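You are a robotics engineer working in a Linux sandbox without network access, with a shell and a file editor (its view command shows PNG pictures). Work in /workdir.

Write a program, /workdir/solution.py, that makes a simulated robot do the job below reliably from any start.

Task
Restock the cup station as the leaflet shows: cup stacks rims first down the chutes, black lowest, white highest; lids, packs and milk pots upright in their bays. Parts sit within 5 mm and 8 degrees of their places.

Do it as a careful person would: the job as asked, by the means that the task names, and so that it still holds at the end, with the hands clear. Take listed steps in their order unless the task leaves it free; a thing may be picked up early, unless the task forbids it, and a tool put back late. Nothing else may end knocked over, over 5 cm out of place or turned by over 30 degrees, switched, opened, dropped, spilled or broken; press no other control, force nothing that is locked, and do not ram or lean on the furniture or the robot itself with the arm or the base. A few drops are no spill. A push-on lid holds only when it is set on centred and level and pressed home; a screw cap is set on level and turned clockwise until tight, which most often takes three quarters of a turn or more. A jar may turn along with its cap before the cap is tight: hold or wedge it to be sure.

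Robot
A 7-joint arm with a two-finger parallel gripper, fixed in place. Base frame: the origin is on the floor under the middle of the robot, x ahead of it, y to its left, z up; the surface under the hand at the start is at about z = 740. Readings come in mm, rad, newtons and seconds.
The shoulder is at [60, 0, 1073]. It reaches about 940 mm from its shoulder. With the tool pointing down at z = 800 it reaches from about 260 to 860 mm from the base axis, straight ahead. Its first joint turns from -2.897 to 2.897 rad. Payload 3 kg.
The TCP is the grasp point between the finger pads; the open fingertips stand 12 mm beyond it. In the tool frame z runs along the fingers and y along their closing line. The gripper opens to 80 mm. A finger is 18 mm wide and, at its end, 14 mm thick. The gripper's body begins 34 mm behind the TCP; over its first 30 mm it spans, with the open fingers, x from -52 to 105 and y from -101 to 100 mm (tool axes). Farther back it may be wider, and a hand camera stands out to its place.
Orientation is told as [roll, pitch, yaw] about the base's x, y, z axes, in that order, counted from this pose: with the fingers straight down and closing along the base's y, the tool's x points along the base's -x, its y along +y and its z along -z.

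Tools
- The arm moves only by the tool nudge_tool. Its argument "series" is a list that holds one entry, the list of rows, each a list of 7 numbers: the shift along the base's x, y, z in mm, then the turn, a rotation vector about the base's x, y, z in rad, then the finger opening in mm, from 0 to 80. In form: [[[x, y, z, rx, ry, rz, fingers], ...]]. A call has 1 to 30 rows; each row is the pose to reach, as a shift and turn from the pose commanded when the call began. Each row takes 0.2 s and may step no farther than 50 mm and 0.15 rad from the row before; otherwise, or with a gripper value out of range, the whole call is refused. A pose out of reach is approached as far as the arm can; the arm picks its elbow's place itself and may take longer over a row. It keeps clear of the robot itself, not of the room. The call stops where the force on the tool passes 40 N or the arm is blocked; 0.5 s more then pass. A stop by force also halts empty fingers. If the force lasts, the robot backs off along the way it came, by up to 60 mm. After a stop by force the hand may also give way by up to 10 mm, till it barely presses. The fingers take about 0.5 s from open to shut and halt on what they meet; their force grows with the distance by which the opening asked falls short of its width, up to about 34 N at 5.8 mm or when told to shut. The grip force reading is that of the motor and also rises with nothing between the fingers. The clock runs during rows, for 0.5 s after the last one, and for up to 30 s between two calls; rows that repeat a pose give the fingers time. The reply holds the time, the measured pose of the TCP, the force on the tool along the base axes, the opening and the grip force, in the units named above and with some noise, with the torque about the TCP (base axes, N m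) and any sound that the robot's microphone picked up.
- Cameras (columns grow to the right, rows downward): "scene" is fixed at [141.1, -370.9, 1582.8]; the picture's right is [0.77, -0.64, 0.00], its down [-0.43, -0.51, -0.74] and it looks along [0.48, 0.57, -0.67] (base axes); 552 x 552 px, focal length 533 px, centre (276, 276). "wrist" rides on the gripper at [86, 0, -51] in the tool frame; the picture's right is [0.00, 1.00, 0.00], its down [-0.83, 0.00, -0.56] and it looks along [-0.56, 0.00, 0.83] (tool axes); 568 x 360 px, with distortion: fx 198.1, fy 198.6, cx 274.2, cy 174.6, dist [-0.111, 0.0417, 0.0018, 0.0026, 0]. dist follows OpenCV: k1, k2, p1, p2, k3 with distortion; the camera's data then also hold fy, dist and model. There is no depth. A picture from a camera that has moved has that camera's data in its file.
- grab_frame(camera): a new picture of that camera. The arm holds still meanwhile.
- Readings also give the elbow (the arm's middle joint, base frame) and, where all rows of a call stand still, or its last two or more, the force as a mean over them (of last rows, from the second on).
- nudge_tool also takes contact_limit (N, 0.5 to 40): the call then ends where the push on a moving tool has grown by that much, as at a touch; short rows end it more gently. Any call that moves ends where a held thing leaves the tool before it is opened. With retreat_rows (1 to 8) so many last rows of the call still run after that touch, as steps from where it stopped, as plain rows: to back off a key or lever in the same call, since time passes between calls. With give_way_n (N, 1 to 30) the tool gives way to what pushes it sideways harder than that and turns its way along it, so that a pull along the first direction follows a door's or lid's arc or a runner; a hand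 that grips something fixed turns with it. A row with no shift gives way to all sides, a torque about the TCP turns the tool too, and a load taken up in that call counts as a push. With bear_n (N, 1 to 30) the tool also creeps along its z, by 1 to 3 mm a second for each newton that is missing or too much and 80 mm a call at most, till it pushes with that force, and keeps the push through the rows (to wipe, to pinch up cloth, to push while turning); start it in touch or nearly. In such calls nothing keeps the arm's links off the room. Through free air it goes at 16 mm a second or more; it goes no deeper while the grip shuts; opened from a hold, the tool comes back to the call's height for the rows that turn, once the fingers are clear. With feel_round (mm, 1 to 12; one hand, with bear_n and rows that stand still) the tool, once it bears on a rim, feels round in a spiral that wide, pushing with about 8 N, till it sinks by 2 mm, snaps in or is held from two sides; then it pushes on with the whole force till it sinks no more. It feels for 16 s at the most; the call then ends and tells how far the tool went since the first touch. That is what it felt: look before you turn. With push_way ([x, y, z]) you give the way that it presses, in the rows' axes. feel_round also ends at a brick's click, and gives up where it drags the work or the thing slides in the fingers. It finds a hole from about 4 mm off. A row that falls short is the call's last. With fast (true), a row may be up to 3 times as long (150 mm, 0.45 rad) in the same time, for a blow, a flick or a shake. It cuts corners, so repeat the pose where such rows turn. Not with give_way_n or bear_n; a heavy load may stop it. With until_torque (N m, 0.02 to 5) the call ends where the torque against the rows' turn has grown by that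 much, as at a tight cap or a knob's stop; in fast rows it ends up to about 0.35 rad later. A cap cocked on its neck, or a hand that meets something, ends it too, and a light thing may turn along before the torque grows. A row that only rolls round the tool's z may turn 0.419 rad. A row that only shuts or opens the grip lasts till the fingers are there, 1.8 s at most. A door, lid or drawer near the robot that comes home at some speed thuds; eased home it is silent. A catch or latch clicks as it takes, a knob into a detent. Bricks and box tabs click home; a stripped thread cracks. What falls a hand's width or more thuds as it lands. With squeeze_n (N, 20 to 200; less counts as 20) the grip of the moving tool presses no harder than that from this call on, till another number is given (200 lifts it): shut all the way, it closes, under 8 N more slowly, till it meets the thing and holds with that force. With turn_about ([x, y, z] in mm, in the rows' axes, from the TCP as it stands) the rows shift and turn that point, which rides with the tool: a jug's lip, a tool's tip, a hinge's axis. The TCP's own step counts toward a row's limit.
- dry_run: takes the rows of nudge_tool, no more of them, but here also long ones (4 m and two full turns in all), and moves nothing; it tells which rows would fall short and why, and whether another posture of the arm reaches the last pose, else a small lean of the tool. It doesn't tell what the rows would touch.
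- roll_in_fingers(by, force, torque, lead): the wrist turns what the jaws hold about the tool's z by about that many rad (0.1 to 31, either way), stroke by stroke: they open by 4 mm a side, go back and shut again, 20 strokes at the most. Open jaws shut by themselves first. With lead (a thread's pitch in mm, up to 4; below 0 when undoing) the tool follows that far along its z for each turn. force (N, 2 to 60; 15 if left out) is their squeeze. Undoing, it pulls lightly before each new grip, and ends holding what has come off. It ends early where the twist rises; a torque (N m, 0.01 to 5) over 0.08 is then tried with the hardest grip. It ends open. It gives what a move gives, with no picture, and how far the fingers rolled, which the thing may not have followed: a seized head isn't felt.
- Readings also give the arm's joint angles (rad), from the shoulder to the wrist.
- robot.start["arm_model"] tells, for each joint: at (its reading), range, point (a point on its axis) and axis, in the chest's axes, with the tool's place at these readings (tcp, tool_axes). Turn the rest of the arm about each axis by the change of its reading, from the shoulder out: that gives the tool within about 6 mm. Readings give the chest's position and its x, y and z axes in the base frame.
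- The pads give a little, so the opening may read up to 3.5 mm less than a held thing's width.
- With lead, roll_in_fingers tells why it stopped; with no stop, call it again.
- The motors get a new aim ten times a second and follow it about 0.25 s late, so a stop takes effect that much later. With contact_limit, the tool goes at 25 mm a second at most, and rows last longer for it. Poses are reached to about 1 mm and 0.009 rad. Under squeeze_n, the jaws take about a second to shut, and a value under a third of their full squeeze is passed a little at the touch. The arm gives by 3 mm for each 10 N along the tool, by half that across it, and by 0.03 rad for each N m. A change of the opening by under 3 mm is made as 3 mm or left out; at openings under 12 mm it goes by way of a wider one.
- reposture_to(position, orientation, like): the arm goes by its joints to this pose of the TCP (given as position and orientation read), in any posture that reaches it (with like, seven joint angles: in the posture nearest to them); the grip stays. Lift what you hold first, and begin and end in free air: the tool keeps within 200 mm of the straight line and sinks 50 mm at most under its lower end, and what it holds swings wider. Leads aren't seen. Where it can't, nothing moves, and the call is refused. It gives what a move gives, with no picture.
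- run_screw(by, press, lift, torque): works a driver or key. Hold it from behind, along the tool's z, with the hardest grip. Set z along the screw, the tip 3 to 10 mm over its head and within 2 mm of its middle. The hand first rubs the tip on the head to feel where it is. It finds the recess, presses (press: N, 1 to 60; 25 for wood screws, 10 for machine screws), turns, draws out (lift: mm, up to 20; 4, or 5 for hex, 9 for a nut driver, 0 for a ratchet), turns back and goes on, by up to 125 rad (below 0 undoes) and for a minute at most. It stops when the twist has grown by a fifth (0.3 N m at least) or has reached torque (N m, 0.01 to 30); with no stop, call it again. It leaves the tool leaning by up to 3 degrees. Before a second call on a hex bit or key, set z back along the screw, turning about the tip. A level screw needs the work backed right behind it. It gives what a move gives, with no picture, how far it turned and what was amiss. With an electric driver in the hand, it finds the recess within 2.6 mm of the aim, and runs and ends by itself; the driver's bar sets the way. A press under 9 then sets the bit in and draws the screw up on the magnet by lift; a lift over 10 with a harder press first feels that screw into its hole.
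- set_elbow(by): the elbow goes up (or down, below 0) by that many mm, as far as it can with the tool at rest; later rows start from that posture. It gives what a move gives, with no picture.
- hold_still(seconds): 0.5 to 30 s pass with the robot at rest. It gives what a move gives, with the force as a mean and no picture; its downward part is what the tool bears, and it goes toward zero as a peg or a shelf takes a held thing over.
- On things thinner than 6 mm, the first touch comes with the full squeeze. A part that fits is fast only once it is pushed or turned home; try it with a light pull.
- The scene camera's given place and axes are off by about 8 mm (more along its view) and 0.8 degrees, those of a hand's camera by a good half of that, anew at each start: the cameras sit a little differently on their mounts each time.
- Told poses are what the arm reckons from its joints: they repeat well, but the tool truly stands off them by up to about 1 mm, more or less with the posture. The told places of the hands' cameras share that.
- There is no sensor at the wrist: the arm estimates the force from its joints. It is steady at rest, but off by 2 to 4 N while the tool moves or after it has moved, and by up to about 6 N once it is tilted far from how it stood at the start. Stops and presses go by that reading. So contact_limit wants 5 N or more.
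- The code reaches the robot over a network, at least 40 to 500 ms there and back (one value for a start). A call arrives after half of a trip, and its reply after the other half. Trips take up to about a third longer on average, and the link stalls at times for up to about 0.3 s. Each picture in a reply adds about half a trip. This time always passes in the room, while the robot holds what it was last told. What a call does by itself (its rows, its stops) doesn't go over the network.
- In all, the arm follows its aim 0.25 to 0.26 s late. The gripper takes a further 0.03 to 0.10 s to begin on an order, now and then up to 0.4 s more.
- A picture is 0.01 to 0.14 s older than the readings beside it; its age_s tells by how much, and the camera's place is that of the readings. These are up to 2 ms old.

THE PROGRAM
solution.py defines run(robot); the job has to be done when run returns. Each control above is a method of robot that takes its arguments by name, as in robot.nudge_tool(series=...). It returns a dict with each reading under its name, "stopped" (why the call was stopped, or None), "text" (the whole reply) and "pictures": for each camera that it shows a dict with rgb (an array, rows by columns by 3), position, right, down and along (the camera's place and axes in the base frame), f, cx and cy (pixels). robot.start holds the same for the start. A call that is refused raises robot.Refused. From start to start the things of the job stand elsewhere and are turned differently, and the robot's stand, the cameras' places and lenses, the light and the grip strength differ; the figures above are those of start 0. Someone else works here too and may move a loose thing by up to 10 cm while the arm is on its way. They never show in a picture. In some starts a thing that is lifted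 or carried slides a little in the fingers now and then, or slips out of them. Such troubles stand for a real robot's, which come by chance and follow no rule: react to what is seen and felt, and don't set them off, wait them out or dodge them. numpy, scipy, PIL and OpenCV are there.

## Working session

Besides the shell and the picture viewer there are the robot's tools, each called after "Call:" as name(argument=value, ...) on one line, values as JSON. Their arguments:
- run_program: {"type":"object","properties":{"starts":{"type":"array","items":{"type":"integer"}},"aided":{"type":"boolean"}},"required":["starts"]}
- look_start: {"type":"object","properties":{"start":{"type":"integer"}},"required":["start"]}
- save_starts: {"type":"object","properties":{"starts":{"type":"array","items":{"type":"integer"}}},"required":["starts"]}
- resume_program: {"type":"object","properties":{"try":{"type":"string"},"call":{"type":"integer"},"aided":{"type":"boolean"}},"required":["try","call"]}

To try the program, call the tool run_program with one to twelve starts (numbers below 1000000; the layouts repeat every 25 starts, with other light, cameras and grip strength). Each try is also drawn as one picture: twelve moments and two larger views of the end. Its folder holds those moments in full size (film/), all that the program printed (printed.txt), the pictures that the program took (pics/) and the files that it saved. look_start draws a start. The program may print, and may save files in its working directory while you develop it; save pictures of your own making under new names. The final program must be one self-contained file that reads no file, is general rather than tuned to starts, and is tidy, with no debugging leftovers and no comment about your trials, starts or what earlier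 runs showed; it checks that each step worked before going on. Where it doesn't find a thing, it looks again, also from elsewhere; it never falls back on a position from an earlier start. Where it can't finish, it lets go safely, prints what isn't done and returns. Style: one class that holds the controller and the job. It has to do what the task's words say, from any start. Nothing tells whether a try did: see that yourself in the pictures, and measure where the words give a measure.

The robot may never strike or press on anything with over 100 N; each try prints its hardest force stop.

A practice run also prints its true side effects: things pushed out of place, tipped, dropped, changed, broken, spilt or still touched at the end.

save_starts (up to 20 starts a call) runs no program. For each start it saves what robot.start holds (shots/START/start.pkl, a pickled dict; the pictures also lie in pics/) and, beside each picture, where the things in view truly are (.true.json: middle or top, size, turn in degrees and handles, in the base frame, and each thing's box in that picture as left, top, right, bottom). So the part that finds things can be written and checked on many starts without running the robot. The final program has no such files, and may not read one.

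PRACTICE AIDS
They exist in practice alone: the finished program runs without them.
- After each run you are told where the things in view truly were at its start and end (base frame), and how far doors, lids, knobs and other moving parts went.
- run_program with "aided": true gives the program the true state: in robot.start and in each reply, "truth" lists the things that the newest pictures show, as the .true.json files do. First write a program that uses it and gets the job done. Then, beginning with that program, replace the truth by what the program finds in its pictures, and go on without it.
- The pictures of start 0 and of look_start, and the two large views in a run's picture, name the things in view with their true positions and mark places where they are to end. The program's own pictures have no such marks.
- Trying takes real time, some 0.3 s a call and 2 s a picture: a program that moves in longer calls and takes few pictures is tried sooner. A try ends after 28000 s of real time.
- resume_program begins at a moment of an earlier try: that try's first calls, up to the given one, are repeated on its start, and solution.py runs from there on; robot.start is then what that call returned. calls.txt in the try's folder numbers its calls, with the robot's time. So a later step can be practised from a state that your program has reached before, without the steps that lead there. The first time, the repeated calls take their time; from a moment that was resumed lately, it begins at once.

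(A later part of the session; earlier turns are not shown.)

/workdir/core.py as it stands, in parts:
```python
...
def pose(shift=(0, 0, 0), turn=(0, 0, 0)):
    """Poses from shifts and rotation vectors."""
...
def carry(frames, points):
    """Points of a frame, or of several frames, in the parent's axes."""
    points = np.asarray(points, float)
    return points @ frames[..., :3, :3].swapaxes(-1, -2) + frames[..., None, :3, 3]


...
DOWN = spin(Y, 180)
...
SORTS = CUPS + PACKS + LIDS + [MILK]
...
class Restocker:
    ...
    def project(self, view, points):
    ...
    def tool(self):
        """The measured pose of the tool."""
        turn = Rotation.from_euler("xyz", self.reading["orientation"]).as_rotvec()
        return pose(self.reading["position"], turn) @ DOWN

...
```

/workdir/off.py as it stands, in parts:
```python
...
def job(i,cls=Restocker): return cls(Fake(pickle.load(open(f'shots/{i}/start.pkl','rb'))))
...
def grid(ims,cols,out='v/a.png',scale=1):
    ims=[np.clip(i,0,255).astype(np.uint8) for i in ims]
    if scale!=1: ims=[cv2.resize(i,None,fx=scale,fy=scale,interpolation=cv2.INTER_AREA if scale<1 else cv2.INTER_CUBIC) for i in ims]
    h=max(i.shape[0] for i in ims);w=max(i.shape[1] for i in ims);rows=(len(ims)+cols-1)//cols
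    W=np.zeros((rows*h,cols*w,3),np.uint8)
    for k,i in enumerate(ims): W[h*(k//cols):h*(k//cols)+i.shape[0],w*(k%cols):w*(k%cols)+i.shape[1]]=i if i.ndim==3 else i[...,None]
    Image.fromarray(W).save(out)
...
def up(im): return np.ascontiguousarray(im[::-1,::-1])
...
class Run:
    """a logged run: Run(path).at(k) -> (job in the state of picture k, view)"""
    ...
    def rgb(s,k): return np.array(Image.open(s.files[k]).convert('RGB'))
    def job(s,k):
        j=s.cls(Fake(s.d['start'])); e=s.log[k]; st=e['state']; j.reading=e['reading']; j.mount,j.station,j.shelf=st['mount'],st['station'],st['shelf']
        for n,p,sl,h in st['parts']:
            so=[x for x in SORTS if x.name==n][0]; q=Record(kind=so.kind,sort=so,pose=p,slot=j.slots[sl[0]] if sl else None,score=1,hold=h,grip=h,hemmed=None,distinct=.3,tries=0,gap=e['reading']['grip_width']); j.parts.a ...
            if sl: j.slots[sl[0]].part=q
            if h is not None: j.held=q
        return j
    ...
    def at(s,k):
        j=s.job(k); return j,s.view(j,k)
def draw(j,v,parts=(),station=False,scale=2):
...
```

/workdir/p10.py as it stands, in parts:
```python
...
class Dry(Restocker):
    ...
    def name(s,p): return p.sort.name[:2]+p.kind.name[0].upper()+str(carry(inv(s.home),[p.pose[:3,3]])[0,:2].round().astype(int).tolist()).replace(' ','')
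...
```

Call:
run_program(starts=[7,9,8,6], aided=true)

```text
start 7: the program ran to its end; ended at 2066 s after 1252 calls; force stops 0; side effects: none; picture: runs/013_start7/film.png
truly, at the start (base frame, mm): cup station middle [350.0, -474.0, 837.0], turned 180.0 degrees; black espresso cup stack middle [606.0, -528.0, 808.0], turned -178.0 degrees; brown espresso cup stack middle [777.0, -574.0, 808.0], turned -103.0 degrees; white espresso cup stack middle [723.0, -382.0, 808.0], turned 98.0 degrees; black espresso cup stack middle [633.0, -611.0, 808.0], turned 32.0 degrees; brown espresso cup stack middle [635.0, -404.0, 808.0], turned -154.0 degrees; white espresso cup stack middle [721.0, -464.0, 808.0], turned -175.0 degrees; black espresso lid stack middle [-55.0, -379.0, 763.0], turned 143.0 degrees; white espresso lid stack middle [75.0, -383.0, 763.0], turned 166.0 degrees; black espresso lid stack middle [82.0, -289.0, 763.0], turned 170.0 degrees; stirrer pack middle [175.0, -618.0, 789.0], turned 80.0 degrees; stirrer pack middle [-32.0, -702.0, 789.0], turned 134.0 degrees; sugar pack middle [10.0, -528.0, 789.0], turned 164.0 degrees; sugar pack middle [75.0, -502.0, 789.0], turned 178.0 degrees; coffee pack middle [77.0, -652.0, 789.0], turned -99.0 degrees; coffee pack middle [-39.0, -460.0, 789.0], turned -67.0 degrees
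truly, at the end (base frame, mm): cup station middle [366.0, -474.0, 837.0], turned 180.0 degrees; black espresso cup stack middle [-131.0, -551.0, 808.0], turned 55.0 degrees; brown espresso cup stack middle [539.0, -465.0, 868.0], turned -19.0 degrees; white espresso cup stack middle [538.0, -512.0, 915.0], turned 133.0 degrees; black espresso cup stack middle [539.0, -417.0, 820.0], turned -155.0 degrees; brown espresso cup stack middle [691.0, -323.0, 808.0], turned -154.0 degrees; white espresso cup stack middle [721.0, -464.0, 808.0], turned -175.0 degrees; black espresso lid stack middle [437.0, -455.0, 771.0], turned -9.0 degrees; white espresso lid stack middle [367.0, -452.0, 771.0], turned 46.0 degrees; black espresso lid stack middle [295.0, -453.0, 771.0], turned -60.0 degrees; stirrer pack middle [417.0, -513.0, 841.0], turned 0.0 degrees; stirrer pack middle [453.0, -512.0, 841.0], turned 179.0 degrees; sugar pack middle [383.0, -512.0, 841.0], turned 180.0 degrees; coffee pack middle [315.0, -513.0, 841.0], turned 180.0 degrees; coffee pack middle [279.0, -512.0, 841.0], turned 180.0 degrees; milk pot middle [440.0, -388.0, 764.0], turned -58.0 degrees
[25] the brown cup stack slipped out of the fingers; [34] the brown cup stack does not go all the way down; [36] the brown cup stack does not go all the way down; [38] the brown cup stack does not go all the way down; [40] the brown cup stack does not go all the way down; [42] the brown cup stack does not go all the way down; [44] the brown cup stack does not go all the way down; [48] the brown cup stack is not seen where it was; [59] a brown cup stack was missing; [78] the black cup stack has slid in the fingers; [80] the black cup stack does not go all the way down; [82] the black cup stack does not go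 all the way down; [84] the black cup stack does not go all the way down; [86] the black cup stack does not go all the way down; [88] the black cup stack does not go all the way down; [90] the black cup stack does not go all the way down; [94] the black cup stack is not seen where it was; [102] the black cup stack has slid in the fingers; [104] the black cup stack does not go all the way down; [106] the black cup stack does not go all the way down; [108] the black cup stack does not go all the way down; [110] the black cup stack does not go all the way down; [133] the black cup stack is not seen where it was; [159] the coffee pack does not go all the way down; [180] the sugar pack slipped out of the fingers; [191] a sugar pack was missing; [199] a sugar pack was missing; [207] a sugar pack was missing; [215] a sugar pack was missing; [223] a sugar pack was missing; [231] a sugar pack was missing; [239] a sugar pack was missing; [247] a sugar pack was missing; [255] a sugar pack was missing; [263] a sugar pack was missing; [271] a sugar pack was missing; [279] a sugar pack was missing; filled 15 1350 2065.2

start 9: the program ran to its end; ended at 1290 s after 908 calls; force stops 0; side effects: none; picture: runs/013_start9/film.png
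truly, at the start (base frame, mm): cup station middle [474.0, 150.0, 837.0], turned -90.0 degrees; black espresso cup stack middle [554.0, 420.0, 808.0], turned -118.0 degrees; brown espresso cup stack middle [567.0, 521.0, 808.0], turned -82.0 degrees; white espresso cup stack middle [293.0, 424.0, 808.0], turned -95.0 degrees; black espresso cup stack middle [686.0, 458.0, 808.0], turned 35.0 degrees; brown espresso cup stack middle [429.0, 438.0, 808.0], turned -92.0 degrees; white espresso cup stack middle [474.0, 557.0, 808.0], turned -95.0 degrees; black espresso lid stack middle [346.0, -241.0, 763.0], turned 174.0 degrees; white espresso lid stack middle [478.0, -145.0, 763.0], turned -62.0 degrees; black espresso lid stack middle [319.0, -132.0, 763.0], turned -113.0 degrees; stirrer pack middle [732.0, -225.0, 789.0], turned 77.0 degrees; stirrer pack middle [274.0, -254.0, 789.0], turned -90.0 degrees; sugar pack middle [556.0, -230.0, 789.0], turned -13.0 degrees; sugar pack middle [626.0, 6.0, 789.0], turned -77.0 degrees; coffee pack middle [663.0, -173.0, 789.0], turned 50.0 degrees; coffee pack middle [623.0, -359.0, 789.0], turned 150.0 degrees
truly, at the end (base frame, mm): cup station middle [474.0, 150.0, 837.0], turned -90.0 degrees; black espresso cup stack middle [415.0, -26.0, 822.0], turned 115.0 degrees; brown espresso cup stack middle [464.0, 325.0, 868.0], turned -82.0 degrees; white espresso cup stack middle [512.0, 325.0, 915.0], turned 109.0 degrees; black espresso cup stack middle [417.0, 324.0, 821.0], turned -102.0 degrees; brown espresso cup stack middle [428.0, 438.0, 808.0], turned -90.0 degrees; white espresso cup stack middle [474.0, 557.0, 808.0], turned -95.0 degrees; black espresso lid stack middle [454.0, 220.0, 771.0],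 turned 132.0 degrees; white espresso lid stack middle [452.0, 150.0, 771.0], turned -179.0 degrees; black espresso lid stack middle [454.0, 79.0, 771.0], turned 29.0 degrees; stirrer pack middle [512.0, 236.0, 841.0], turned 90.0 degrees; stirrer pack middle [513.0, 202.0, 841.0], turned -90.0 degrees; sugar pack middle [512.0, 168.0, 841.0], turned 90.0 degrees; sugar pack middle [511.0, 133.0, 841.0], turned -90.0 degrees; coffee pack middle [511.0, 99.0, 841.0], turned 90.0 degrees; coffee pack middle [512.0, 63.0, 841.0], turned -90.0 degrees
[20] the black cup stack has slid in the fingers; [22] the black cup stack does not go all the way down; [24] the black cup stack does not go all the way down; [25] the black cup stack has slid in the fingers; [31] the brown cup stack slipped out of the fingers; [46] the white cup stack has slid in the fingers; [54] the black cup stack has slid in the fingers; [56] the black cup stack has slid in the fingers; [58] the black cup stack does not go all the way down; [58] the black cup stack slipped out of the fingers; [66] it found no way there; nothing moved; [71] it found no way there; nothing moved; [79] a black cup stack was missing; [84] it found no way there; nothing moved; [89] it found no way there; nothing moved; [94] it found no way there; nothing moved; [102] a black cup stack was missing; [107] it found no way there; nothing moved; [112] it found no way there; nothing moved; [134] the sugar pack is not seen where it was; [169] the black lid stack slipped out of the fingers; [191] the white lid stack has slid in the fingers; [206] the milk pot met something on its way down; [207] the milk pot met something on its way down; [208] the milk pot met something on its way down; [209] the milk pot met something on its way down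; [210] the milk pot met something on its way down; [211] the milk pot met something on its way down; [212] the milk pot has slid in the fingers; filled 16 944 1289.3

start 8: the program ran to its end; ended at 1188 s after 855 calls; force stops 0; side effects: none; picture: runs/013_start8/film.png
truly, at the start (base frame, mm): cup station middle [512.0, 300.0, 837.0], turned -45.0 degrees; black espresso cup stack middle [368.0, 578.0, 808.0], turned -34.0 degrees; brown espresso cup stack middle [242.0, 678.0, 808.0], turned 130.0 degrees; white espresso cup stack middle [198.0, 498.0, 808.0], turned -47.0 degrees; black espresso cup stack middle [418.0, 740.0, 808.0], turned -147.0 degrees; brown espresso cup stack middle [227.0, 334.0, 808.0], turned 137.0 degrees; white espresso cup stack middle [305.0, 513.0, 808.0], turned -17.0 degrees; black espresso lid stack middle [733.0, -43.0, 763.0], turned 111.0 degrees; white espresso lid stack middle [507.0, 35.0, 763.0], turned -41.0 degrees; black espresso lid stack middle [642.0, 36.0, 763.0], turned -43.0 degrees; stirrer pack middle [779.0, 255.0, 790.0], turned -34.0 degrees; stirrer pack middle [753.0, 161.0, 789.0], turned 76.0 degrees; sugar pack middle [813.0, -112.0, 789.0], turned 87.0 degrees; sugar pack middle [887.0, 288.0, 789.0], turned -102.0 degrees; coffee pack middle [447.0, 119.0, 789.0], turned 53.0 degrees; coffee pack middle [798.0, 27.0, 789.0], turned 126.0 degrees
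truly, at the end (base frame, mm): cup station middle [512.0, 300.0, 837.0], turned -45.0 degrees; black espresso cup stack middle [594.0, 137.0, 820.0], turned -52.0 degrees; brown espresso cup stack middle [242.0, 678.0, 808.0], turned 130.0 degrees; white espresso cup stack middle [660.0, 204.0, 915.0], turned 1.0 degrees; black espresso cup stack middle [418.0, 740.0, 808.0], turned -147.0 degrees; brown espresso cup stack middle [627.0, 170.0, 868.0], turned 143.0 degrees; white espresso cup stack middle [305.0, 513.0, 808.0], turned -17.0 degrees; black espresso lid stack middle [548.0, 236.0, 771.0], turned 123.0 degrees; white espresso lid stack middle [496.0, 284.0, 771.0], turned -23.0 degrees; black espresso lid stack middle [448.0, 336.0, 771.0], turned -52.0 degrees; stirrer pack middle [477.0, 387.0, 841.0], turned -45.0 degrees; stirrer pack middle [502.0, 364.0, 841.0], turned 135.0 degrees; sugar pack middle [526.0, 340.0, 841.0], turned 135.0 degrees; sugar pack middle [551.0, 314.0, 841.0], turned -46.0 degrees; coffee pack middle [575.0, 290.0, 841.0], turned -45.0 degrees; coffee pack middle [600.0, 265.0, 841.0], turned 135.0 degrees
[27] the black cup stack has slid in the fingers; [29] the black cup stack has slid in the fingers; [31] the black cup stack does not go all the way down; [33] the black cup stack does not go all the way down; [35] the black cup stack does not go all the way down; [37] the black cup stack does not go all the way down; [39] the black cup stack does not go all the way down; [41] the black cup stack does not go all the way down; [45] the black cup stack is not seen where it was; [57] the black cup stack has slid in the fingers; [59] the black cup stack does not go all the way down; [61] the black cup stack does not go all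 the way down; [63] the black cup stack does not go all the way down; [65] the black cup stack does not go all the way down; [67] the black cup stack does not go all the way down; [68] the black cup stack has slid in the fingers; [140] the sugar pack has slid in the fingers; [141] the sugar pack has slid in the fingers; [160] the white lid stack is not seen where it was; filled 16 910 1187.7

start 6: the program ran to its end; ended at 1583 s after 982 calls; force stops 0; side effects: none; picture: runs/013_start6/film.png
truly, at the start (base frame, mm): cup station middle [441.0, 371.0, 837.0], turned -45.0 degrees; black espresso cup stack middle [344.0, 645.0, 808.0], turned -28.0 degrees; brown espresso cup stack middle [265.0, 699.0, 808.0], turned -61.0 degrees; white espresso cup stack middle [95.0, 610.0, 808.0], turned -60.0 degrees; black espresso cup stack middle [428.0, 802.0, 808.0], turned 21.0 degrees; brown espresso cup stack middle [260.0, 575.0, 808.0], turned 122.0 degrees; white espresso cup stack middle [180.0, 665.0, 808.0], turned -55.0 degrees; black espresso lid stack middle [643.0, 127.0, 763.0], turned -40.0 degrees; white espresso lid stack middle [601.0, -33.0, 763.0], turned -89.0 degrees; black espresso lid stack middle [526.0, 46.0, 763.0], turned -51.0 degrees; stirrer pack middle [734.0, -21.0, 789.0], turned 128.0 degrees; stirrer pack middle [799.0, 173.0, 789.0], turned 143.0 degrees; sugar pack middle [811.0, 377.0, 789.0], turned 141.0 degrees; sugar pack middle [860.0, 332.0, 789.0], turned -6.0 degrees; coffee pack middle [703.0, 321.0, 789.0], turned -176.0 degrees; coffee pack middle [544.0, 486.0, 789.0], turned 53.0 degrees
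truly, at the end (base frame, mm): cup station middle [441.0, 371.0, 837.0], turned -45.0 degrees; black espresso cup stack middle [524.0, 207.0, 821.0], turned -100.0 degrees; brown espresso cup stack middle [311.0, 487.0, 868.0], turned -34.0 degrees; white espresso cup stack middle [590.0, 274.0, 916.0], turned -49.0 degrees; black espresso cup stack middle [278.0, 453.0, 821.0], turned -129.0 degrees; brown espresso cup stack middle [557.0, 241.0, 868.0], turned 81.0 degrees; white espresso cup stack middle [346.0, 518.0, 915.0], turned -53.0 degrees; black espresso lid stack middle [476.0, 307.0, 771.0], turned -83.0 degrees; white espresso lid stack middle [426.0, 356.0, 771.0], turned -49.0 degrees; black espresso lid stack middle [377.0, 407.0, 771.0], turned -31.0 degrees; stirrer pack middle [406.0, 459.0, 841.0], turned 135.0 degrees; stirrer pack middle [432.0, 435.0, 841.0], turned 135.0 degrees; sugar pack middle [811.0, 215.0, 754.0], turned -43.0 degrees; sugar pack middle [456.0, 410.0, 841.0], turned 135.0 degrees; coffee pack middle [505.0, 360.0, 841.0], turned 135.0 degrees; coffee pack middle [530.0, 335.0, 841.0], turned -45.0 degrees
[67] the stirrer pack slipped out of the fingers; [76] the stirrer pack does not go all the way down; [120] the sugar pack has slid in the fingers; [124] the sugar pack is not seen where it was; [135] a sugar pack was missing; [143] a sugar pack was missing; [151] a sugar pack was missing; [159] a sugar pack was missing; [167] a sugar pack was missing; [175] a sugar pack was missing; [183] a sugar pack was missing; [191] a sugar pack was missing; [199] a sugar pack was missing; [207] a sugar pack was missing; [215] a sugar pack was missing; [225] the black lid stack slipped out of the fingers; filled 18 1089 1582.3
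```

```bash
cd /workdir && head -95 runs/013_start7/notes.txt | cut -c1-170
```

```text
[15] FOUND 18 0.52
[15] TAKE black cup stack [-283.  136.    0.] room 12.0 level 110.0 skew/lean/roll [ 0. 15.  0.] q [-0.8  1.1 -0.   0.5 -0.1  1.3 -2.5]
[17]   width 43.0
[18]   load 0.82 [-0.2  1.   0.1 -0.2 -1.2 -0.1] 43.0
[19]   load 0.62 [ 0.2  0.8  0.2 -0.  -0.7 -0. ] 43.0
[19] PUT [0] room 12.0 q [-0.5  0.   0.   2.3 -0.7  0.8  1.4]
[20]   load 0.77 [ 0.8 -0.   0.4 -0.1 -1.1 -0.1] 43.0
[20]   stat 0.89 [ 0.2 -0.   0.2 -0. ]
[21]   load 0.71 [ 0.8 -0.   0.3 -0.3 -0.8 -0.1] 43.0
[21]   stat 0.94 [-0.1 -0.3  0.3 -0. ]
[22] TAKE brown cup stack [-286.  -71.    0.] room 12.0 level 110.0 skew/lean/roll [ 0. 15.  0.] q [-0.7  0.5  0.   1.5  0.3  1.2  1.5]
[24]   width 43.0
[25]   load 0.81 [ 0.3 -0.5  0.3  0.3 -1.6  0.3] 43.0
[25]   STOP stopped in row 7: the held thing left the tool; the commanded pose is  [-0.3, -0.5, 0.2] [-284.  -69.  287.]
[25] SETBACK the brown cup stack slipped out of the fingers
[28] FOUND 17 []
[28] TAKE brown cup stack [-427.  100.    0.] room 12.0 level 110.0 skew/lean/roll [ 0. 45.  0.] q [-0.7  1.   0.   0.9 -0.1  0.5 -3. ]
[30]   width 43.2
[31]   load 0.78 [-1.   0.9 -0.4  0.1 -1.3 -0.1] 43.2
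[32]   load 0.92 [-3.5  0.8  1.2  0.  -4.5 -0.1] 43.2
[32] PUT [1] room 12.0 q [-0.7  0.2  0.   1.9  0.   1.1  0.8]
[33]   load 0.75 [-2.9  0.5  1.8  0.1 -4.2  0. ] 43.2
[33]   stat 0.9 [-0.2 -0.4  0.4 -0. ]
[34]   load 0.67 [-3.   0.4  1.6  0.1 -4.2 -0.1] 43.2
[34]   stat 0.93 [-0.5 -0.4  0.8  0. ]
[34]   STOP stopped in row 7: the force on the tool changed by as much as was aske [-0.3, 1.7, 2.9] [-175. -106.  237.]
[34] SETBACK the brown cup stack does not go all the way down
[34] PUT [1] room 12.0 q [-0.7  0.2  0.   1.9  0.   1.1  0.8]
[35]   load 0.81 [-3.3  0.7  1.1  0.  -5.1 -0.2] 43.2
[35]   stat 0.91 [-0.1 -0.5  0.4  0. ]
[36]   load 0.93 [-1.3  0.5 -0.8  0.  -5.4 -0.2] 43.2
[36]   stat 0.93 [-0.3 -0.5  0.7  0. ]
[36]   STOP stopped in row 6: the force on the tool changed by as much as was aske [0.4, -0.3, 1.9] [-174. -107.  236.]
[36] SETBACK the brown cup stack does not go all the way down
[36] PUT [1] room 12.0 q [-0.7  0.2  0.   1.9  0.   1.1  0.8]
[37]   load 1.0 [-1.8  0.6 -1.4  0.  -5.6 -0.2] 43.2
[37]   stat 0.9 [-0.3 -0.3  0.7  0. ]
[38]   load 0.97 [-2.   0.3 -1.5  0.  -5.5 -0.2] 43.2
[38]   stat 0.91 [-0.2 -0.4  0.5  0. ]
[38]   STOP stopped in row 6: the force on the tool changed by as much as was aske [-0.6, 0.6, 2.0] [-173. -108.  235.]
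[38] SETBACK the brown cup stack does not go all the way down
[38] PUT [1] room 12.0 q [-0.7  0.2  0.   1.9  0.   1.1  0.8]
[39]   load 0.99 [-1.9  0.6 -1.3 -0.  -5.6 -0.3] 43.2
[39]   stat 0.91 [-0.4 -0.3  0.6  0. ]
[40]   load 1.0 [-1.7  0.4 -1.3 -0.  -5.7 -0.3] 43.2
[40]   stat 0.91 [-0.6 -0.5  0.5 -0. ]
[40]   STOP stopped in row 6: the force on the tool changed by as much as was aske [-1.8, 1.5, 2.4] [-176. -108.  235.]
[40] SETBACK the brown cup stack does not go all the way down
[40] PUT [1] room 12.0 q [-0.7  0.2  0.   1.9  0.   1.2  0.8]
[41]   load 0.98 [-2.   0.1 -1.4 -0.  -5.6 -0.3] 43.2
[41]   stat 0.91 [-0.  -0.5  0.5  0. ]
[42]   load 0.92 [-2.2  0.3 -1.4  0.  -5.5 -0.2] 43.2
[42]   stat 0.92 [-0.3 -0.2  0.5  0. ]
[42]   STOP stopped in row 6: the force on the tool changed by as much as was aske [0.3, 0.6, 0.6] [-174. -107.  236.]
[42] SETBACK the brown cup stack does not go all the way down
[42] PUT [1] room 12.0 q [-0.7  0.2  0.   1.9  0.   1.1  0.8]
[43]   load 0.92 [-2.7  0.4 -1.2  0.1 -4.9 -0.1] 43.2
[43]   stat 0.92 [-0.3 -0.4  0.5 -0. ]
[44]   load 0.86 [-2.8  0.6 -1.5  0.1 -5.8 -0.2] 43.2
[44]   stat 0.89 [-0.4 -0.5  0.6  0. ]
[44]   STOP stopped in row 6: the force on the tool changed by as much as was aske [0.4, 0.1, 1.2] [-174. -110.  234.]
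[44] SETBACK the brown cup stack does not go all the way down
[44] SET DOWN
[45]   load 0.8 [-1.9  0.8 -0.4  0.1 -5.2 -0.1] 43.0
[46]   load 0.96 [-4.6  0.2  0.5  0.1 -7.3 -0.2] 43.0
[47]   at [480. 102.   0.]
[47] TAKE brown cup stack [480. 102.   0.] room 12.0 level 110.0 skew/lean/roll [ 0. 30.  0.] q [-1.8  0.5 -0.   1.4 -0.3  1.7 -0.5]
[48]   faint brown cup stack [480. 102.   0.] 0.21
[48] SETBACK the brown cup stack is not seen where it was
[51] FOUND 17 [('coffee pack', [273.0, 178.0, 0.0], np.float64(0.83), np.float64(1.0))]
[59] FOUND 19 [('brown cup stack', [-283.0, -73.0, 0.0], np.float64(0.68), np.float64(1.0)), ('brown cup stack', [472.0, 83.0, 0.0], np.float64(0.66), np.float64(1.0))]
[59] SETBACK a brown cup stack was missing
[59] TAKE brown cup stack [472.  83.   0.] room 12.0 level 110.0 skew/lean/roll [ 0. 30.  0.] q [-1.8  0.4 -0.   1.5 -0.3  1.6 -0.5]
[61]   width 43.2
[62]   load 0.83 [ 0.2  0.2  0.   0.1 -0.6  0.2] 43.2
[63]   load 0.89 [-0.5  0.   0.3  0.2  0.5  0.4] 43.2
[63] PUT [1] room 12.0 q [-0.6  0.1  0.   2.2 -0.3  0.7  1.2]
[64]   load 0.84 [-0.9 -0.2  0.   0.2  0.8  0.5] 43.2
[64]   stat 0.9 [-0.1 -0.3  0.2  0. ]
[65]   load 0.85 [-0.7 -0.3  0.2  0.2  0.7  0.5] 43.2
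[65]   stat 0.92 [ 0.  -0.3  0.2 -0. ]
[66] TAKE white cup stack [-374.  -93.    0.] room 12.0 level 110.0 skew/lean/roll [ 0. 15.  0.] q [-0.6  0.9  0.   0.9  0.3  1.5  1.4]
[68]   width 42.8
[69]   load 0.76 [-1.3 -0.3 -0.3  0.1 -0.6  0.1] 42.8
[70]   load 0.73 [-0.8 -0.2  0.   0.2  0.   0.2] 42.8
[70] PUT [2] room 12.0 q [-0.6  0.1  0.   2.1 -0.6  0.8  1.3]
[71]   load 0.77 [-1.  -0.1 -0.5  0.2 -0.   0.1] 42.8
[71]   stat 0.79 [-0.2 -0.9  0.1  0. ]
[72]   load 0.79 [-1.4 -0.3 -0.5  0.1  0.3  0. ] 42.8
[72]   stat 0.77 [-0.6 -0.4  0.3 -0. ]
[73] TAKE black cup stack [-256.   53.    0.] room 11.5 level 122.0 skew/lean/roll [ 0. 45.  0.] q [-0.6  1.  -0.   0.8 -0.7  1.7 -1.3]
[75]   width 40.8
[76]   load 0.69 [ 0.3  0.8  0.6  0.1 -1.5  0.5] 40.8
[77]   load 0.78 [ 0.1  1.4  0.2 -0.  -2.   0.1] 40.8
[77] PUT [3] room 12.0 q [-1.  -0.6  0.   2.7 -0.4  1.2  0.3]
```

```bash
cd /workdir && cat > r1.py <<'E'
from off import *
# show held part: estimate (after that picture) drawn
r=Run(sys.argv[1]); ims=[]
for k in map(int,sys.argv[2:]):
    j,v=r.at(k); j2=r.job(k+1); p=j.held
    if j2.held: p.pose=v.tool@j2.held.hold
    im=draw(j,v,[p],scale=3); c=(j.project(v,carry(p.pose,[Z*p.kind.height*.7]))[0]*3).astype(int)
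    x=int(np.clip(c[0]-220,0,im.shape[1]-440)); y=int(np.clip(c[1]-220,0,im.shape[0]-440)); ims.append(up(im[y:y+440,x:x+440]))
    t=[t for t in v.truth or [] if p.kind.name.split()[0] in t['name']]
    if t:
        t=min(t,key=lambda t:norm(np.array(t['centre'])-p.pose[:3,3])); print(k,'true centre in est frame',carry(inv(p.pose),[t['centre']])[0],{a:b for a,b in t.items() if a not in('name','centre','box')})
grid(ims,3)
E
python3 r1.py 013_start7 30 31 32 33 36 44
```

```text
30 true centre in est frame [-2.97 -0.56 68.05] {'size': [56.0, 56.0, 136.0], 'yaw': -103.0, 'tilt': 0, 'foot_top_z': [740.0, 876.0]}
31 true centre in est frame [-6.37 -0.95 70.51] {'size': [56.0, 56.0, 136.0], 'yaw': -103.0, 'tilt': 1, 'foot_top_z': [922.0, 1059.0]}
32 true centre in est frame [-4.09 -1.26 70.2 ] {'size': [56.0, 56.0, 136.0], 'yaw': 28.0, 'tilt': 40, 'foot_top_z': [904.0, 1058.0]}
33 true centre in est frame [-4.49 -1.32 70.88] {'size': [56.0, 56.0, 136.0], 'yaw': 28.0, 'tilt': 40, 'foot_top_z': [872.0, 1026.0]}
36 true centre in est frame [-8.84 -1.39 68.51] {'size': [56.0, 56.0, 136.0], 'yaw': 29.0, 'tilt': 37, 'foot_top_z': [900.0, 1056.0]}
44 true centre in est frame [-7.93 -0.13 68.93] {'size': [56.0, 56.0, 136.0], 'yaw': -1.0, 'tilt': 8, 'foot_top_z': [920.0, 1064.0]}
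```

View /workdir/v/a.png

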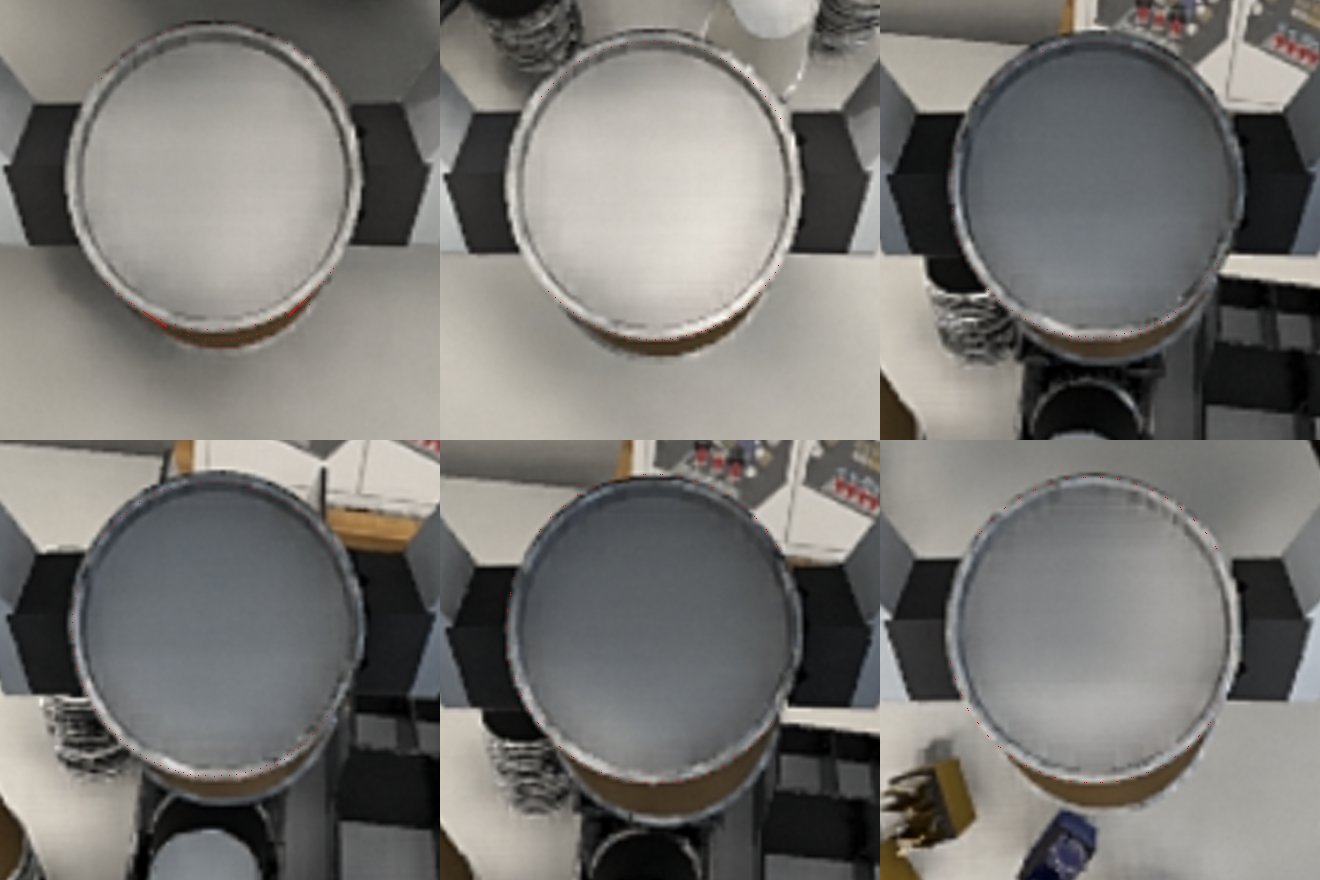

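```bash
cd /workdir && cat > r2.py <<'E'
from off import *
# true in-hand motion per held episode: centre in the frame of the first hold (x across pads, z along axis), tilt vs predicted
def episodes(r):
    eps=[];cur=None
    for k,e in enumerate(r.log):
        h=[p for p in e['state']['parts'] if p[3] is not None]
        if h:
            if cur is None or 'take' in e['tag'].split()[:2] and len(cur[1])>=2: cur=(h[0],[]); eps.append(cur)
            cur[1].append(k)
        else: cur=None
    return eps
def toolof(e):
    rd=e['reading']; return pose(rd['position'],Rotation.from_euler('xyz',rd['orientation']).as_rotvec())@DOWN
def true_of(e,name,frame,kind):
    t=[t for t in e['truth'] or [] if kind.name.split()[0] in t['name'] and name.split()[0] in t['name']]
    if not t: return None
    c=carry(frame,[Z*kind.height/2])[0]; t=min(t,key=lambda t:norm(np.array(t['centre'])-c))
    return t if norm(np.array(t['centre'])-c)<45 else None
if __name__=='__main__':
  for n in sys.argv[1:]:
    r=Run(n)
    for (name,_,_,hold),ks in episodes(r):
        kind=[s for s in SORTS if s.name==name][0].kind; rows=[]
        for k in ks:
            e=r.log[k]; F=toolof(e)@hold; t=true_of(e,name,F,kind)
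            if t:
                x=np.cross(toolof(e)[:3,1],F[:3,2]); d=np.array(t['centre'])-carry(F,[Z*kind.height/2])[0]
                rows.append((k,d@x,d@F[:3,2],t['tilt']-np.degrees(np.arccos(np.clip(F[2,2],-1,1))),t['tilt'],e['reading']['grip_width']))
        rows=np.array(rows)
        if len(rows)>1 and np.abs(rows[:,1:4]-rows[0,1:4]).max()>2.6:
            keep=[0]+[i for i in range(1,len(rows)) if np.abs(rows[i,1:3]-rows[i-1,1:3]).max()>1.7]
            lean=np.degrees(np.arccos(-hold[2,2])).round()
            print(n[4:],name,lean,' | '.join('%d: x%.0f z%.0f dt%.0f(%d) w%.1f'%tuple(rows[i]) for i in keep[:5]))
E
python3 r2.py 011_start1 011_start2 012_start{2,3,13,15,22,23} 013_start{6,7,8,9}
```

```text
start1 black cup stack 45.0 48: x-0 z-0 dt-0(0) w40.7 | 52: x2 z0 dt3(44) w40.7
start1 stirrer pack 0.0 88: x-1 z-23 dt1(1) w34.6 | 90: x-1 z-25 dt1(1) w34.6 | 91: x-4 z-24 dt4(5) w35.0 | 92: x-2 z-20 dt1(5) w35.0
start2 white cup stack 45.0 52: x-1 z-1 dt-0(0) w43.6
start3 brown cup stack 45.0 50: x0 z-0 dt1(1) w43.2 | 52: x8 z-1 dt13(38) w43.2
start13 black cup stack 45.0 17: x-1 z0 dt1(1) w43.2
start15 black cup stack 30.0 17: x-2 z0 dt-0(0) w42.8 | 18: x-3 z-7 dt-1(44) w41.1
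start22 brown cup stack 45.0 45: x0 z0 dt-0(0) w43.4
start23 black cup stack 60.0 38: x-2 z0 dt1(1) w43.4
start6 sugar pack 25.0 116: x-2 z4 dt18(18) w35.5
start7 brown cup stack 45.0 30: x-1 z-0 dt-0(0) w43.2
start7 black cup stack 45.0 75: x-0 z0 dt-0(0) w40.8 | 80: x-2 z0 dt-1(39) w40.8
start7 black cup stack 45.0 99: x1 z0 dt-0(0) w43.8 | 108: x-3 z0 dt-3(36) w43.5
start8 black cup stack 45.0 24: x0 z-0 dt-0(0) w42.8
start8 black cup stack 45.0 53: x-0 z0 dt-0(0) w42.4
start8 stirrer pack 0.0 87: x2 z-0 dt1(1) w20.4 | 88: x-3 z-1 dt6(6) w20.4
start9 black cup stack 45.0 17: x-1 z0 dt-0(0) w43.3
start9 white cup stack 15.0 43: x-2 z0 dt-0(0) w42.7 | 45: x-3 z-4 dt-2(43) w41.6
start9 black cup stack 60.0 51: x-1 z-0 dt-0(0) w40.7 | 54: x-4 z-5 dt-3(41) w39.6
start9 sugar pack 25.0 114: x3 z-1 dt2(2) w24.2 | 116: x3 z-6 dt11(28) w19.8
start9 white lid stack 20.0 188: x-1 z0 dt-0(0) w59.2 | 189: x-1 z-3 dt2(2) w59.0 | 190: x1 z-7 dt2(5) w58.7
```

```bash
cd /workdir && grep -n -A32 "SLIDE" runs/013_start7/notes.txt | cut -c1-150 | head -60; echo; grep -B14 -A8 "milk pot met" runs/013_start9/notes.txt | head -42 | cut -c1-170
```

```text
195:[120] SLIDE [-100.    0.    0.    0.    0.    0.]
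196-[121]   stat 0.87 [-0.8  0.4  0.3  0. ]
197-[121]   width 3.0
198-[121]   STOP stopped in row 3: the force on the tool changed by as much as was aske [7.0, 0.1, 1.8] [-5. 37. 75.]
199-[124]   stat 0.94 [ 1.1 -0.9  0.2 -0.1]
200:[124] SLIDE [-100.    0.    0.    0.    0.    0.]
201-[125]   stat 0.88 [-0.7  0.4  0.4  0. ]
202-[125]   width 3.0
203-[125]   STOP stopped in row 5: the force on the tool changed by as much as was aske [9.6, -2.1, 1.7] [-13.  37.  75.]
204-[128]   stat 0.96 [ 0.8 -0.2  0.2 -0.1]
205-[128] RESCUE stirrer pack [190. 143.   0.] room 3.22 level 90.0 skew/lean/roll [-150.    0.   12.] q [-1.4  0.3 -0.   1.8  0.2  1.1 -0.3]
206-[130]   STOP stopped in row 12: the force on the tool changed by as much as was ask [-0.6, 1.9, 3.3] [192. 144. 100.]
207-[130]   width 42.0
208-[131]   load 0.79 [ 0.3 -0.5  0.1  0.3  0.3 -0.1] 42.0
209-[132]   load 0.76 [-0.3 -0.7  2.   0.6 -0.  -0.3] 42.0
210-[132] SET DOWN
211-[133]   load 0.79 [-0.5 -0.3  2.2  0.7  0.4 -0.4] 42.0
212-[133]   faint black cup stack [497. 101.   0.] 0.16
213-[133] SETBACK the black cup stack is not seen where it was
214-[136] FOUND 19 [('black cup stack', [497.0, 77.0, 0.0], np.float64(0.65), np.float64(1.0))]
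215-[136] SET DOWN
216-[137]   load 0.81 [-1.3 -0.2  2.   0.7  0.1 -0.5] 42.0
217-[138]   load 0.65 [-1.3 -0.3  2.   0.7  0.1 -0.4] 42.0
218-[139]   at [480.  -7.   0.]
219-[139] TAKE stirrer pack [396. 228.   0.] room 12.0 level 74.0 skew/lean/roll [  0. -10.   0.] q [-1.7  0.5  0.   1.6  0.2  0.9 -1. ]
220-[141]   width 35.0
221-[142]   load 0.77 [-0.2  0.2  0.1 -0.1  0.   0.1] 35.0
222-[143]   load 0.84 [-0.7  0.3  0.  -0.1  0.2  0.2] 35.0
223-[143] PUT [6] room 12.0 q [-0.9  0.3 -0.   1.9  0.2  0.9 -1.1]
224-[144]   load 0.83 [-0.6  0.6 -0.1 -0.1  0.2  0.4] 35.0
225-[144]   stat 0.87 [-0.2  0.2  0.3 -0.1]
226-[145]   load 0.83 [-0.3  0.8 -0.2 -0.1  0.2  0.3] 35.0
227-[145]   stat 0.74 [-0.2  0.1  0.8 -0. ]
228-[146] TAKE stirrer pack [480.  -7.   0.] room 12.0 level 74.0 skew/lean/roll [  0. -20.   0.] q [-2.  -0.1 -0.   2.4  0.5  0.8 -1.7]
229-[148]   width 35.0
230-[149]   load 0.76 [ 0.2  0.3  0.1  0.1 -0.2 -0.1] 35.0
231-[150]   load 0.79 [ 0.2  0.6  0.1  0.2 -0.3 -0.1] 35.0
232-[150] PUT [7] room 12.0 q [-1.   0.   0.   2.3  0.5  0.7 -1.3]

[198]   load 0.8 [-1.6  0.6  0.3  0.1  0.6 -0.1] 37.0
[198] PUT [15] room 7.5 q [ 0.7 -0.1 -0.1  2.7 -0.1  0.3  0.2]
[199]   load 0.54 [-2.3  0.8  0.4  0.1 -0.  -0.1] 37.0
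[199]   stat 0.91 [-0.3 -0.1  0.1 -0. ]
[200]   load 0.64 [-2.2  0.2  0.5  0.1  0.4 -0.1] 37.0
[200]   stat 0.84 [-0.5 -0.   0.2  0.1]
[201] TAKE milk pot [-159. -180.    0.] room 12.0 level 23.0 skew/lean/roll [ 0. 35.  0.] q [ 1.1 -0.  -0.   2.6 -0.9  0.8 -0.9]
[203]   width 36.7
[204]   load 0.98 [ 0.2  0.8  0.1 -0.  -0.2 -0. ] 36.7
[205]   load 0.91 [-1.1  0.9  2.7 -0.   1.9 -0. ] 36.3
[205] PUT [16] room 11.95 q [ 0.1 -0.2  0.   2.8 -1.7  0.2 -1.2]
[206]   load 0.89 [-1.1  1.   2.6  0.   1.8 -0. ] 36.3
[206]   stat 0.8 [ 0.2  0.1  0.4 -0. ]
[206]   STOP stopped in row 25: the force on the tool changed by as much as was ask [-1.9, 0.1, -1.1] [ 71. -82.  91.]
[206] SETBACK the milk pot met something on its way down
[206] PUT [16] room 11.95 q [ 0.1 -0.2  0.   2.8 -1.7  0.2 -1.2]
[207]   load 0.89 [-0.9  1.1  2.7  0.   1.9 -0. ] 36.3
[207]   stat 0.81 [ 0.2  0.  -0.  -0.1]
[207]   STOP stopped in row 26: the force on the tool changed by as much as was ask [-2.2, 0.5, 2.0] [ 71. -84.  88.]
[207] SETBACK the milk pot met something on its way down
[207] PUT [16] room 11.95 q [ 0.1 -0.2  0.   2.8 -1.7  0.2 -1.2]
[208]   load 0.87 [-0.7  1.2  3.   0.   1.9 -0. ] 36.3
[208]   stat 0.78 [ 0.5  0.2 -0.1 -0. ]
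[208]   STOP stopped in row 23: the force on the tool changed by as much as was ask [-1.1, 1.8, -0.5] [ 71. -79.  96.]
[208] SETBACK the milk pot met something on its way down
[208] PUT [16] room 11.95 q [ 0.1 -0.2  0.   2.8 -1.7  0.2 -1.2]
[209]   load 0.88 [-1.2  1.1  2.5  0.   1.8 -0. ] 36.3
[209]   stat 0.79 [ 0.2 -0.   0.4  0. ]
[209]   STOP stopped in row 26: the force on the tool changed by as much as was ask [-4.9, 0.9, 2.8] [ 72. -86.  86.]
[209] SETBACK the milk pot met something on its way down
[209] PUT [16] room 11.95 q [ 0.1 -0.2  0.   2.8 -1.7  0.2 -1.2]
[210]   load 0.88 [-0.9  0.9  2.7  0.   1.8 -0. ] 36.3
[210]   stat 0.84 [ 0.2 -0.2  0.3 -0.1]
[210]   STOP stopped in row 25: the force on the tool changed by as much as was ask [-0.1, 2.7, -0.6] [ 71. -82.  91.]
[210] SETBACK the milk pot met something on its way down
[210] PUT [16] room 11.95 q [ 0.1 -0.2  0.   2.8 -1.7  0.2 -1.2]
[211]   load 0.88 [-1.1  1.3  2.6  0.   1.8 -0. ] 36.3
[211]   stat 0.8 [ 0.3  0.1  0.1 -0.1]
[211]   STOP stopped in row 26: the force on the tool changed by as much as was ask [-0.8, 2.4, 0.6] [ 72. -86.  85.]
[211] SETBACK the milk pot met something on its way down
[211] PUT [16] room 11.95 q [ 0.1 -0.2  0.   2.8 -1.7  0.2 -1.2]
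[212]   load 0.83 [-5.1  0.8  7.1  0.  -5.2 -0. ] 36.3
```

```bash
cd /workdir && grep -B2 -A1 "no way there" runs/013_start9/calls.txt | head -12 | cut -c1-420; grep -n "FOUND\|slipped" runs/013_start{6,8,9}/notes.txt | cut -c1-190 | grep -v "\[\]" ; grep -h "left the" runs/013*/notes.txt | sed 's/stopped in row \([0-9]*\).*\] \[/row \1 [/'
```

```text
runs/013_start6/notes.txt:1:[15] FOUND 19 0.55
runs/013_start6/notes.txt:69:[67] SETBACK the stirrer pack slipped out of the fingers
runs/013_start6/notes.txt:70:[70] FOUND 19 [('stirrer pack', [393.0, 114.0, 0.0], np.float64(0.61), np.float64(1.0))]
runs/013_start6/notes.txt:181:[225] SETBACK the black lid stack slipped out of the fingers
runs/013_start6/notes.txt:182:[228] FOUND 18 [('black lid stack', [312.0, -45.0, 0.0], np.float64(0.87), np.float64(1.0))]
runs/013_start8/notes.txt:1:[15] FOUND 19 0.55
runs/013_start8/notes.txt:73:[51] FOUND 19 [('black cup stack', [-455.0, -18.0, 0.0], np.float64(0.67), np.float64(1.0)), ('sugar pack', [-462.0, -153.0, 0.0], np.float64(0.84), np.float64(1
runs/013_start8/notes.txt:243:[163] FOUND 19 [('white lid stack', [263.0, -162.0, 0.0], np.float64(0.48), np.float64(1.0))]
runs/013_start9/notes.txt:1:[15] FOUND 19 0.51
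runs/013_start9/notes.txt:35:[31] SETBACK the brown cup stack slipped out of the fingers
runs/013_start9/notes.txt:78:[58] SETBACK the black cup stack slipped out of the fingers
runs/013_start9/notes.txt:82:[79] FOUND 18 [('brown cup stack', [-287.0, -48.0, 0.0], np.float64(0.6), np.float64(1.0))]
runs/013_start9/notes.txt:120:[137] FOUND 18 [('sugar pack', [494.0, -70.0, 0.0], np.float64(0.84), np.float64(1.0))]
runs/013_start9/notes.txt:163:[169] SETBACK the black lid stack slipped out of the fingers
runs/013_start9/notes.txt:164:[172] FOUND 18 [('black lid stack', [408.0, 11.0, 0.0], np.float64(0.75), np.float64(1.0))]
[67]   STOP row 4 [393. 111. 131.]
[225]   STOP row 4 [316. -33.  93.]
[25]   STOP row 7 [-284.  -69.  287.]
[180]   STOP the held thing left the tool; the commanded pose is now the measured o [-0.8, 0.0, 0.6] [240.  99. 292.]
[31]   STOP row 8 [-292.  -45.  293.]
[58]   STOP row 3 [ 176. -125.  157.]
[169]   STOP the held thing left the tool; the commanded pose is now the measured o [0.0, -0.6, -1.5] [406.  65. 245.]
```

```bash
cd /workdir && grep -n -i "refus\|no way" runs/013_start9/calls.txt | head -5 | cut -c1-500; sed -n 300,304p runs/013_start9/calls.txt | cut -c1-300; cat > r3.py <<'E'
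from off import *
ims=[]
for a in sys.argv[2:]:
    n,ks=a.split(':'); r=Run(n)
    for k in ks.split(','): ims.append(up(r.rgb(int(k))))
grid(ims,int(sys.argv[1]),scale=0.8 if int(sys.argv[1])>2 else 1)
E
python3 r3.py 3 013_start9:205,211,31 013_start7:25,26,27,180,181,182
```

```text
300 437.5 s grab_frame
301 439.9 s reposture_to
302 441.4 s reposture_to
303 441.4 s grab_frame
304 443.1 s reposture_to
```

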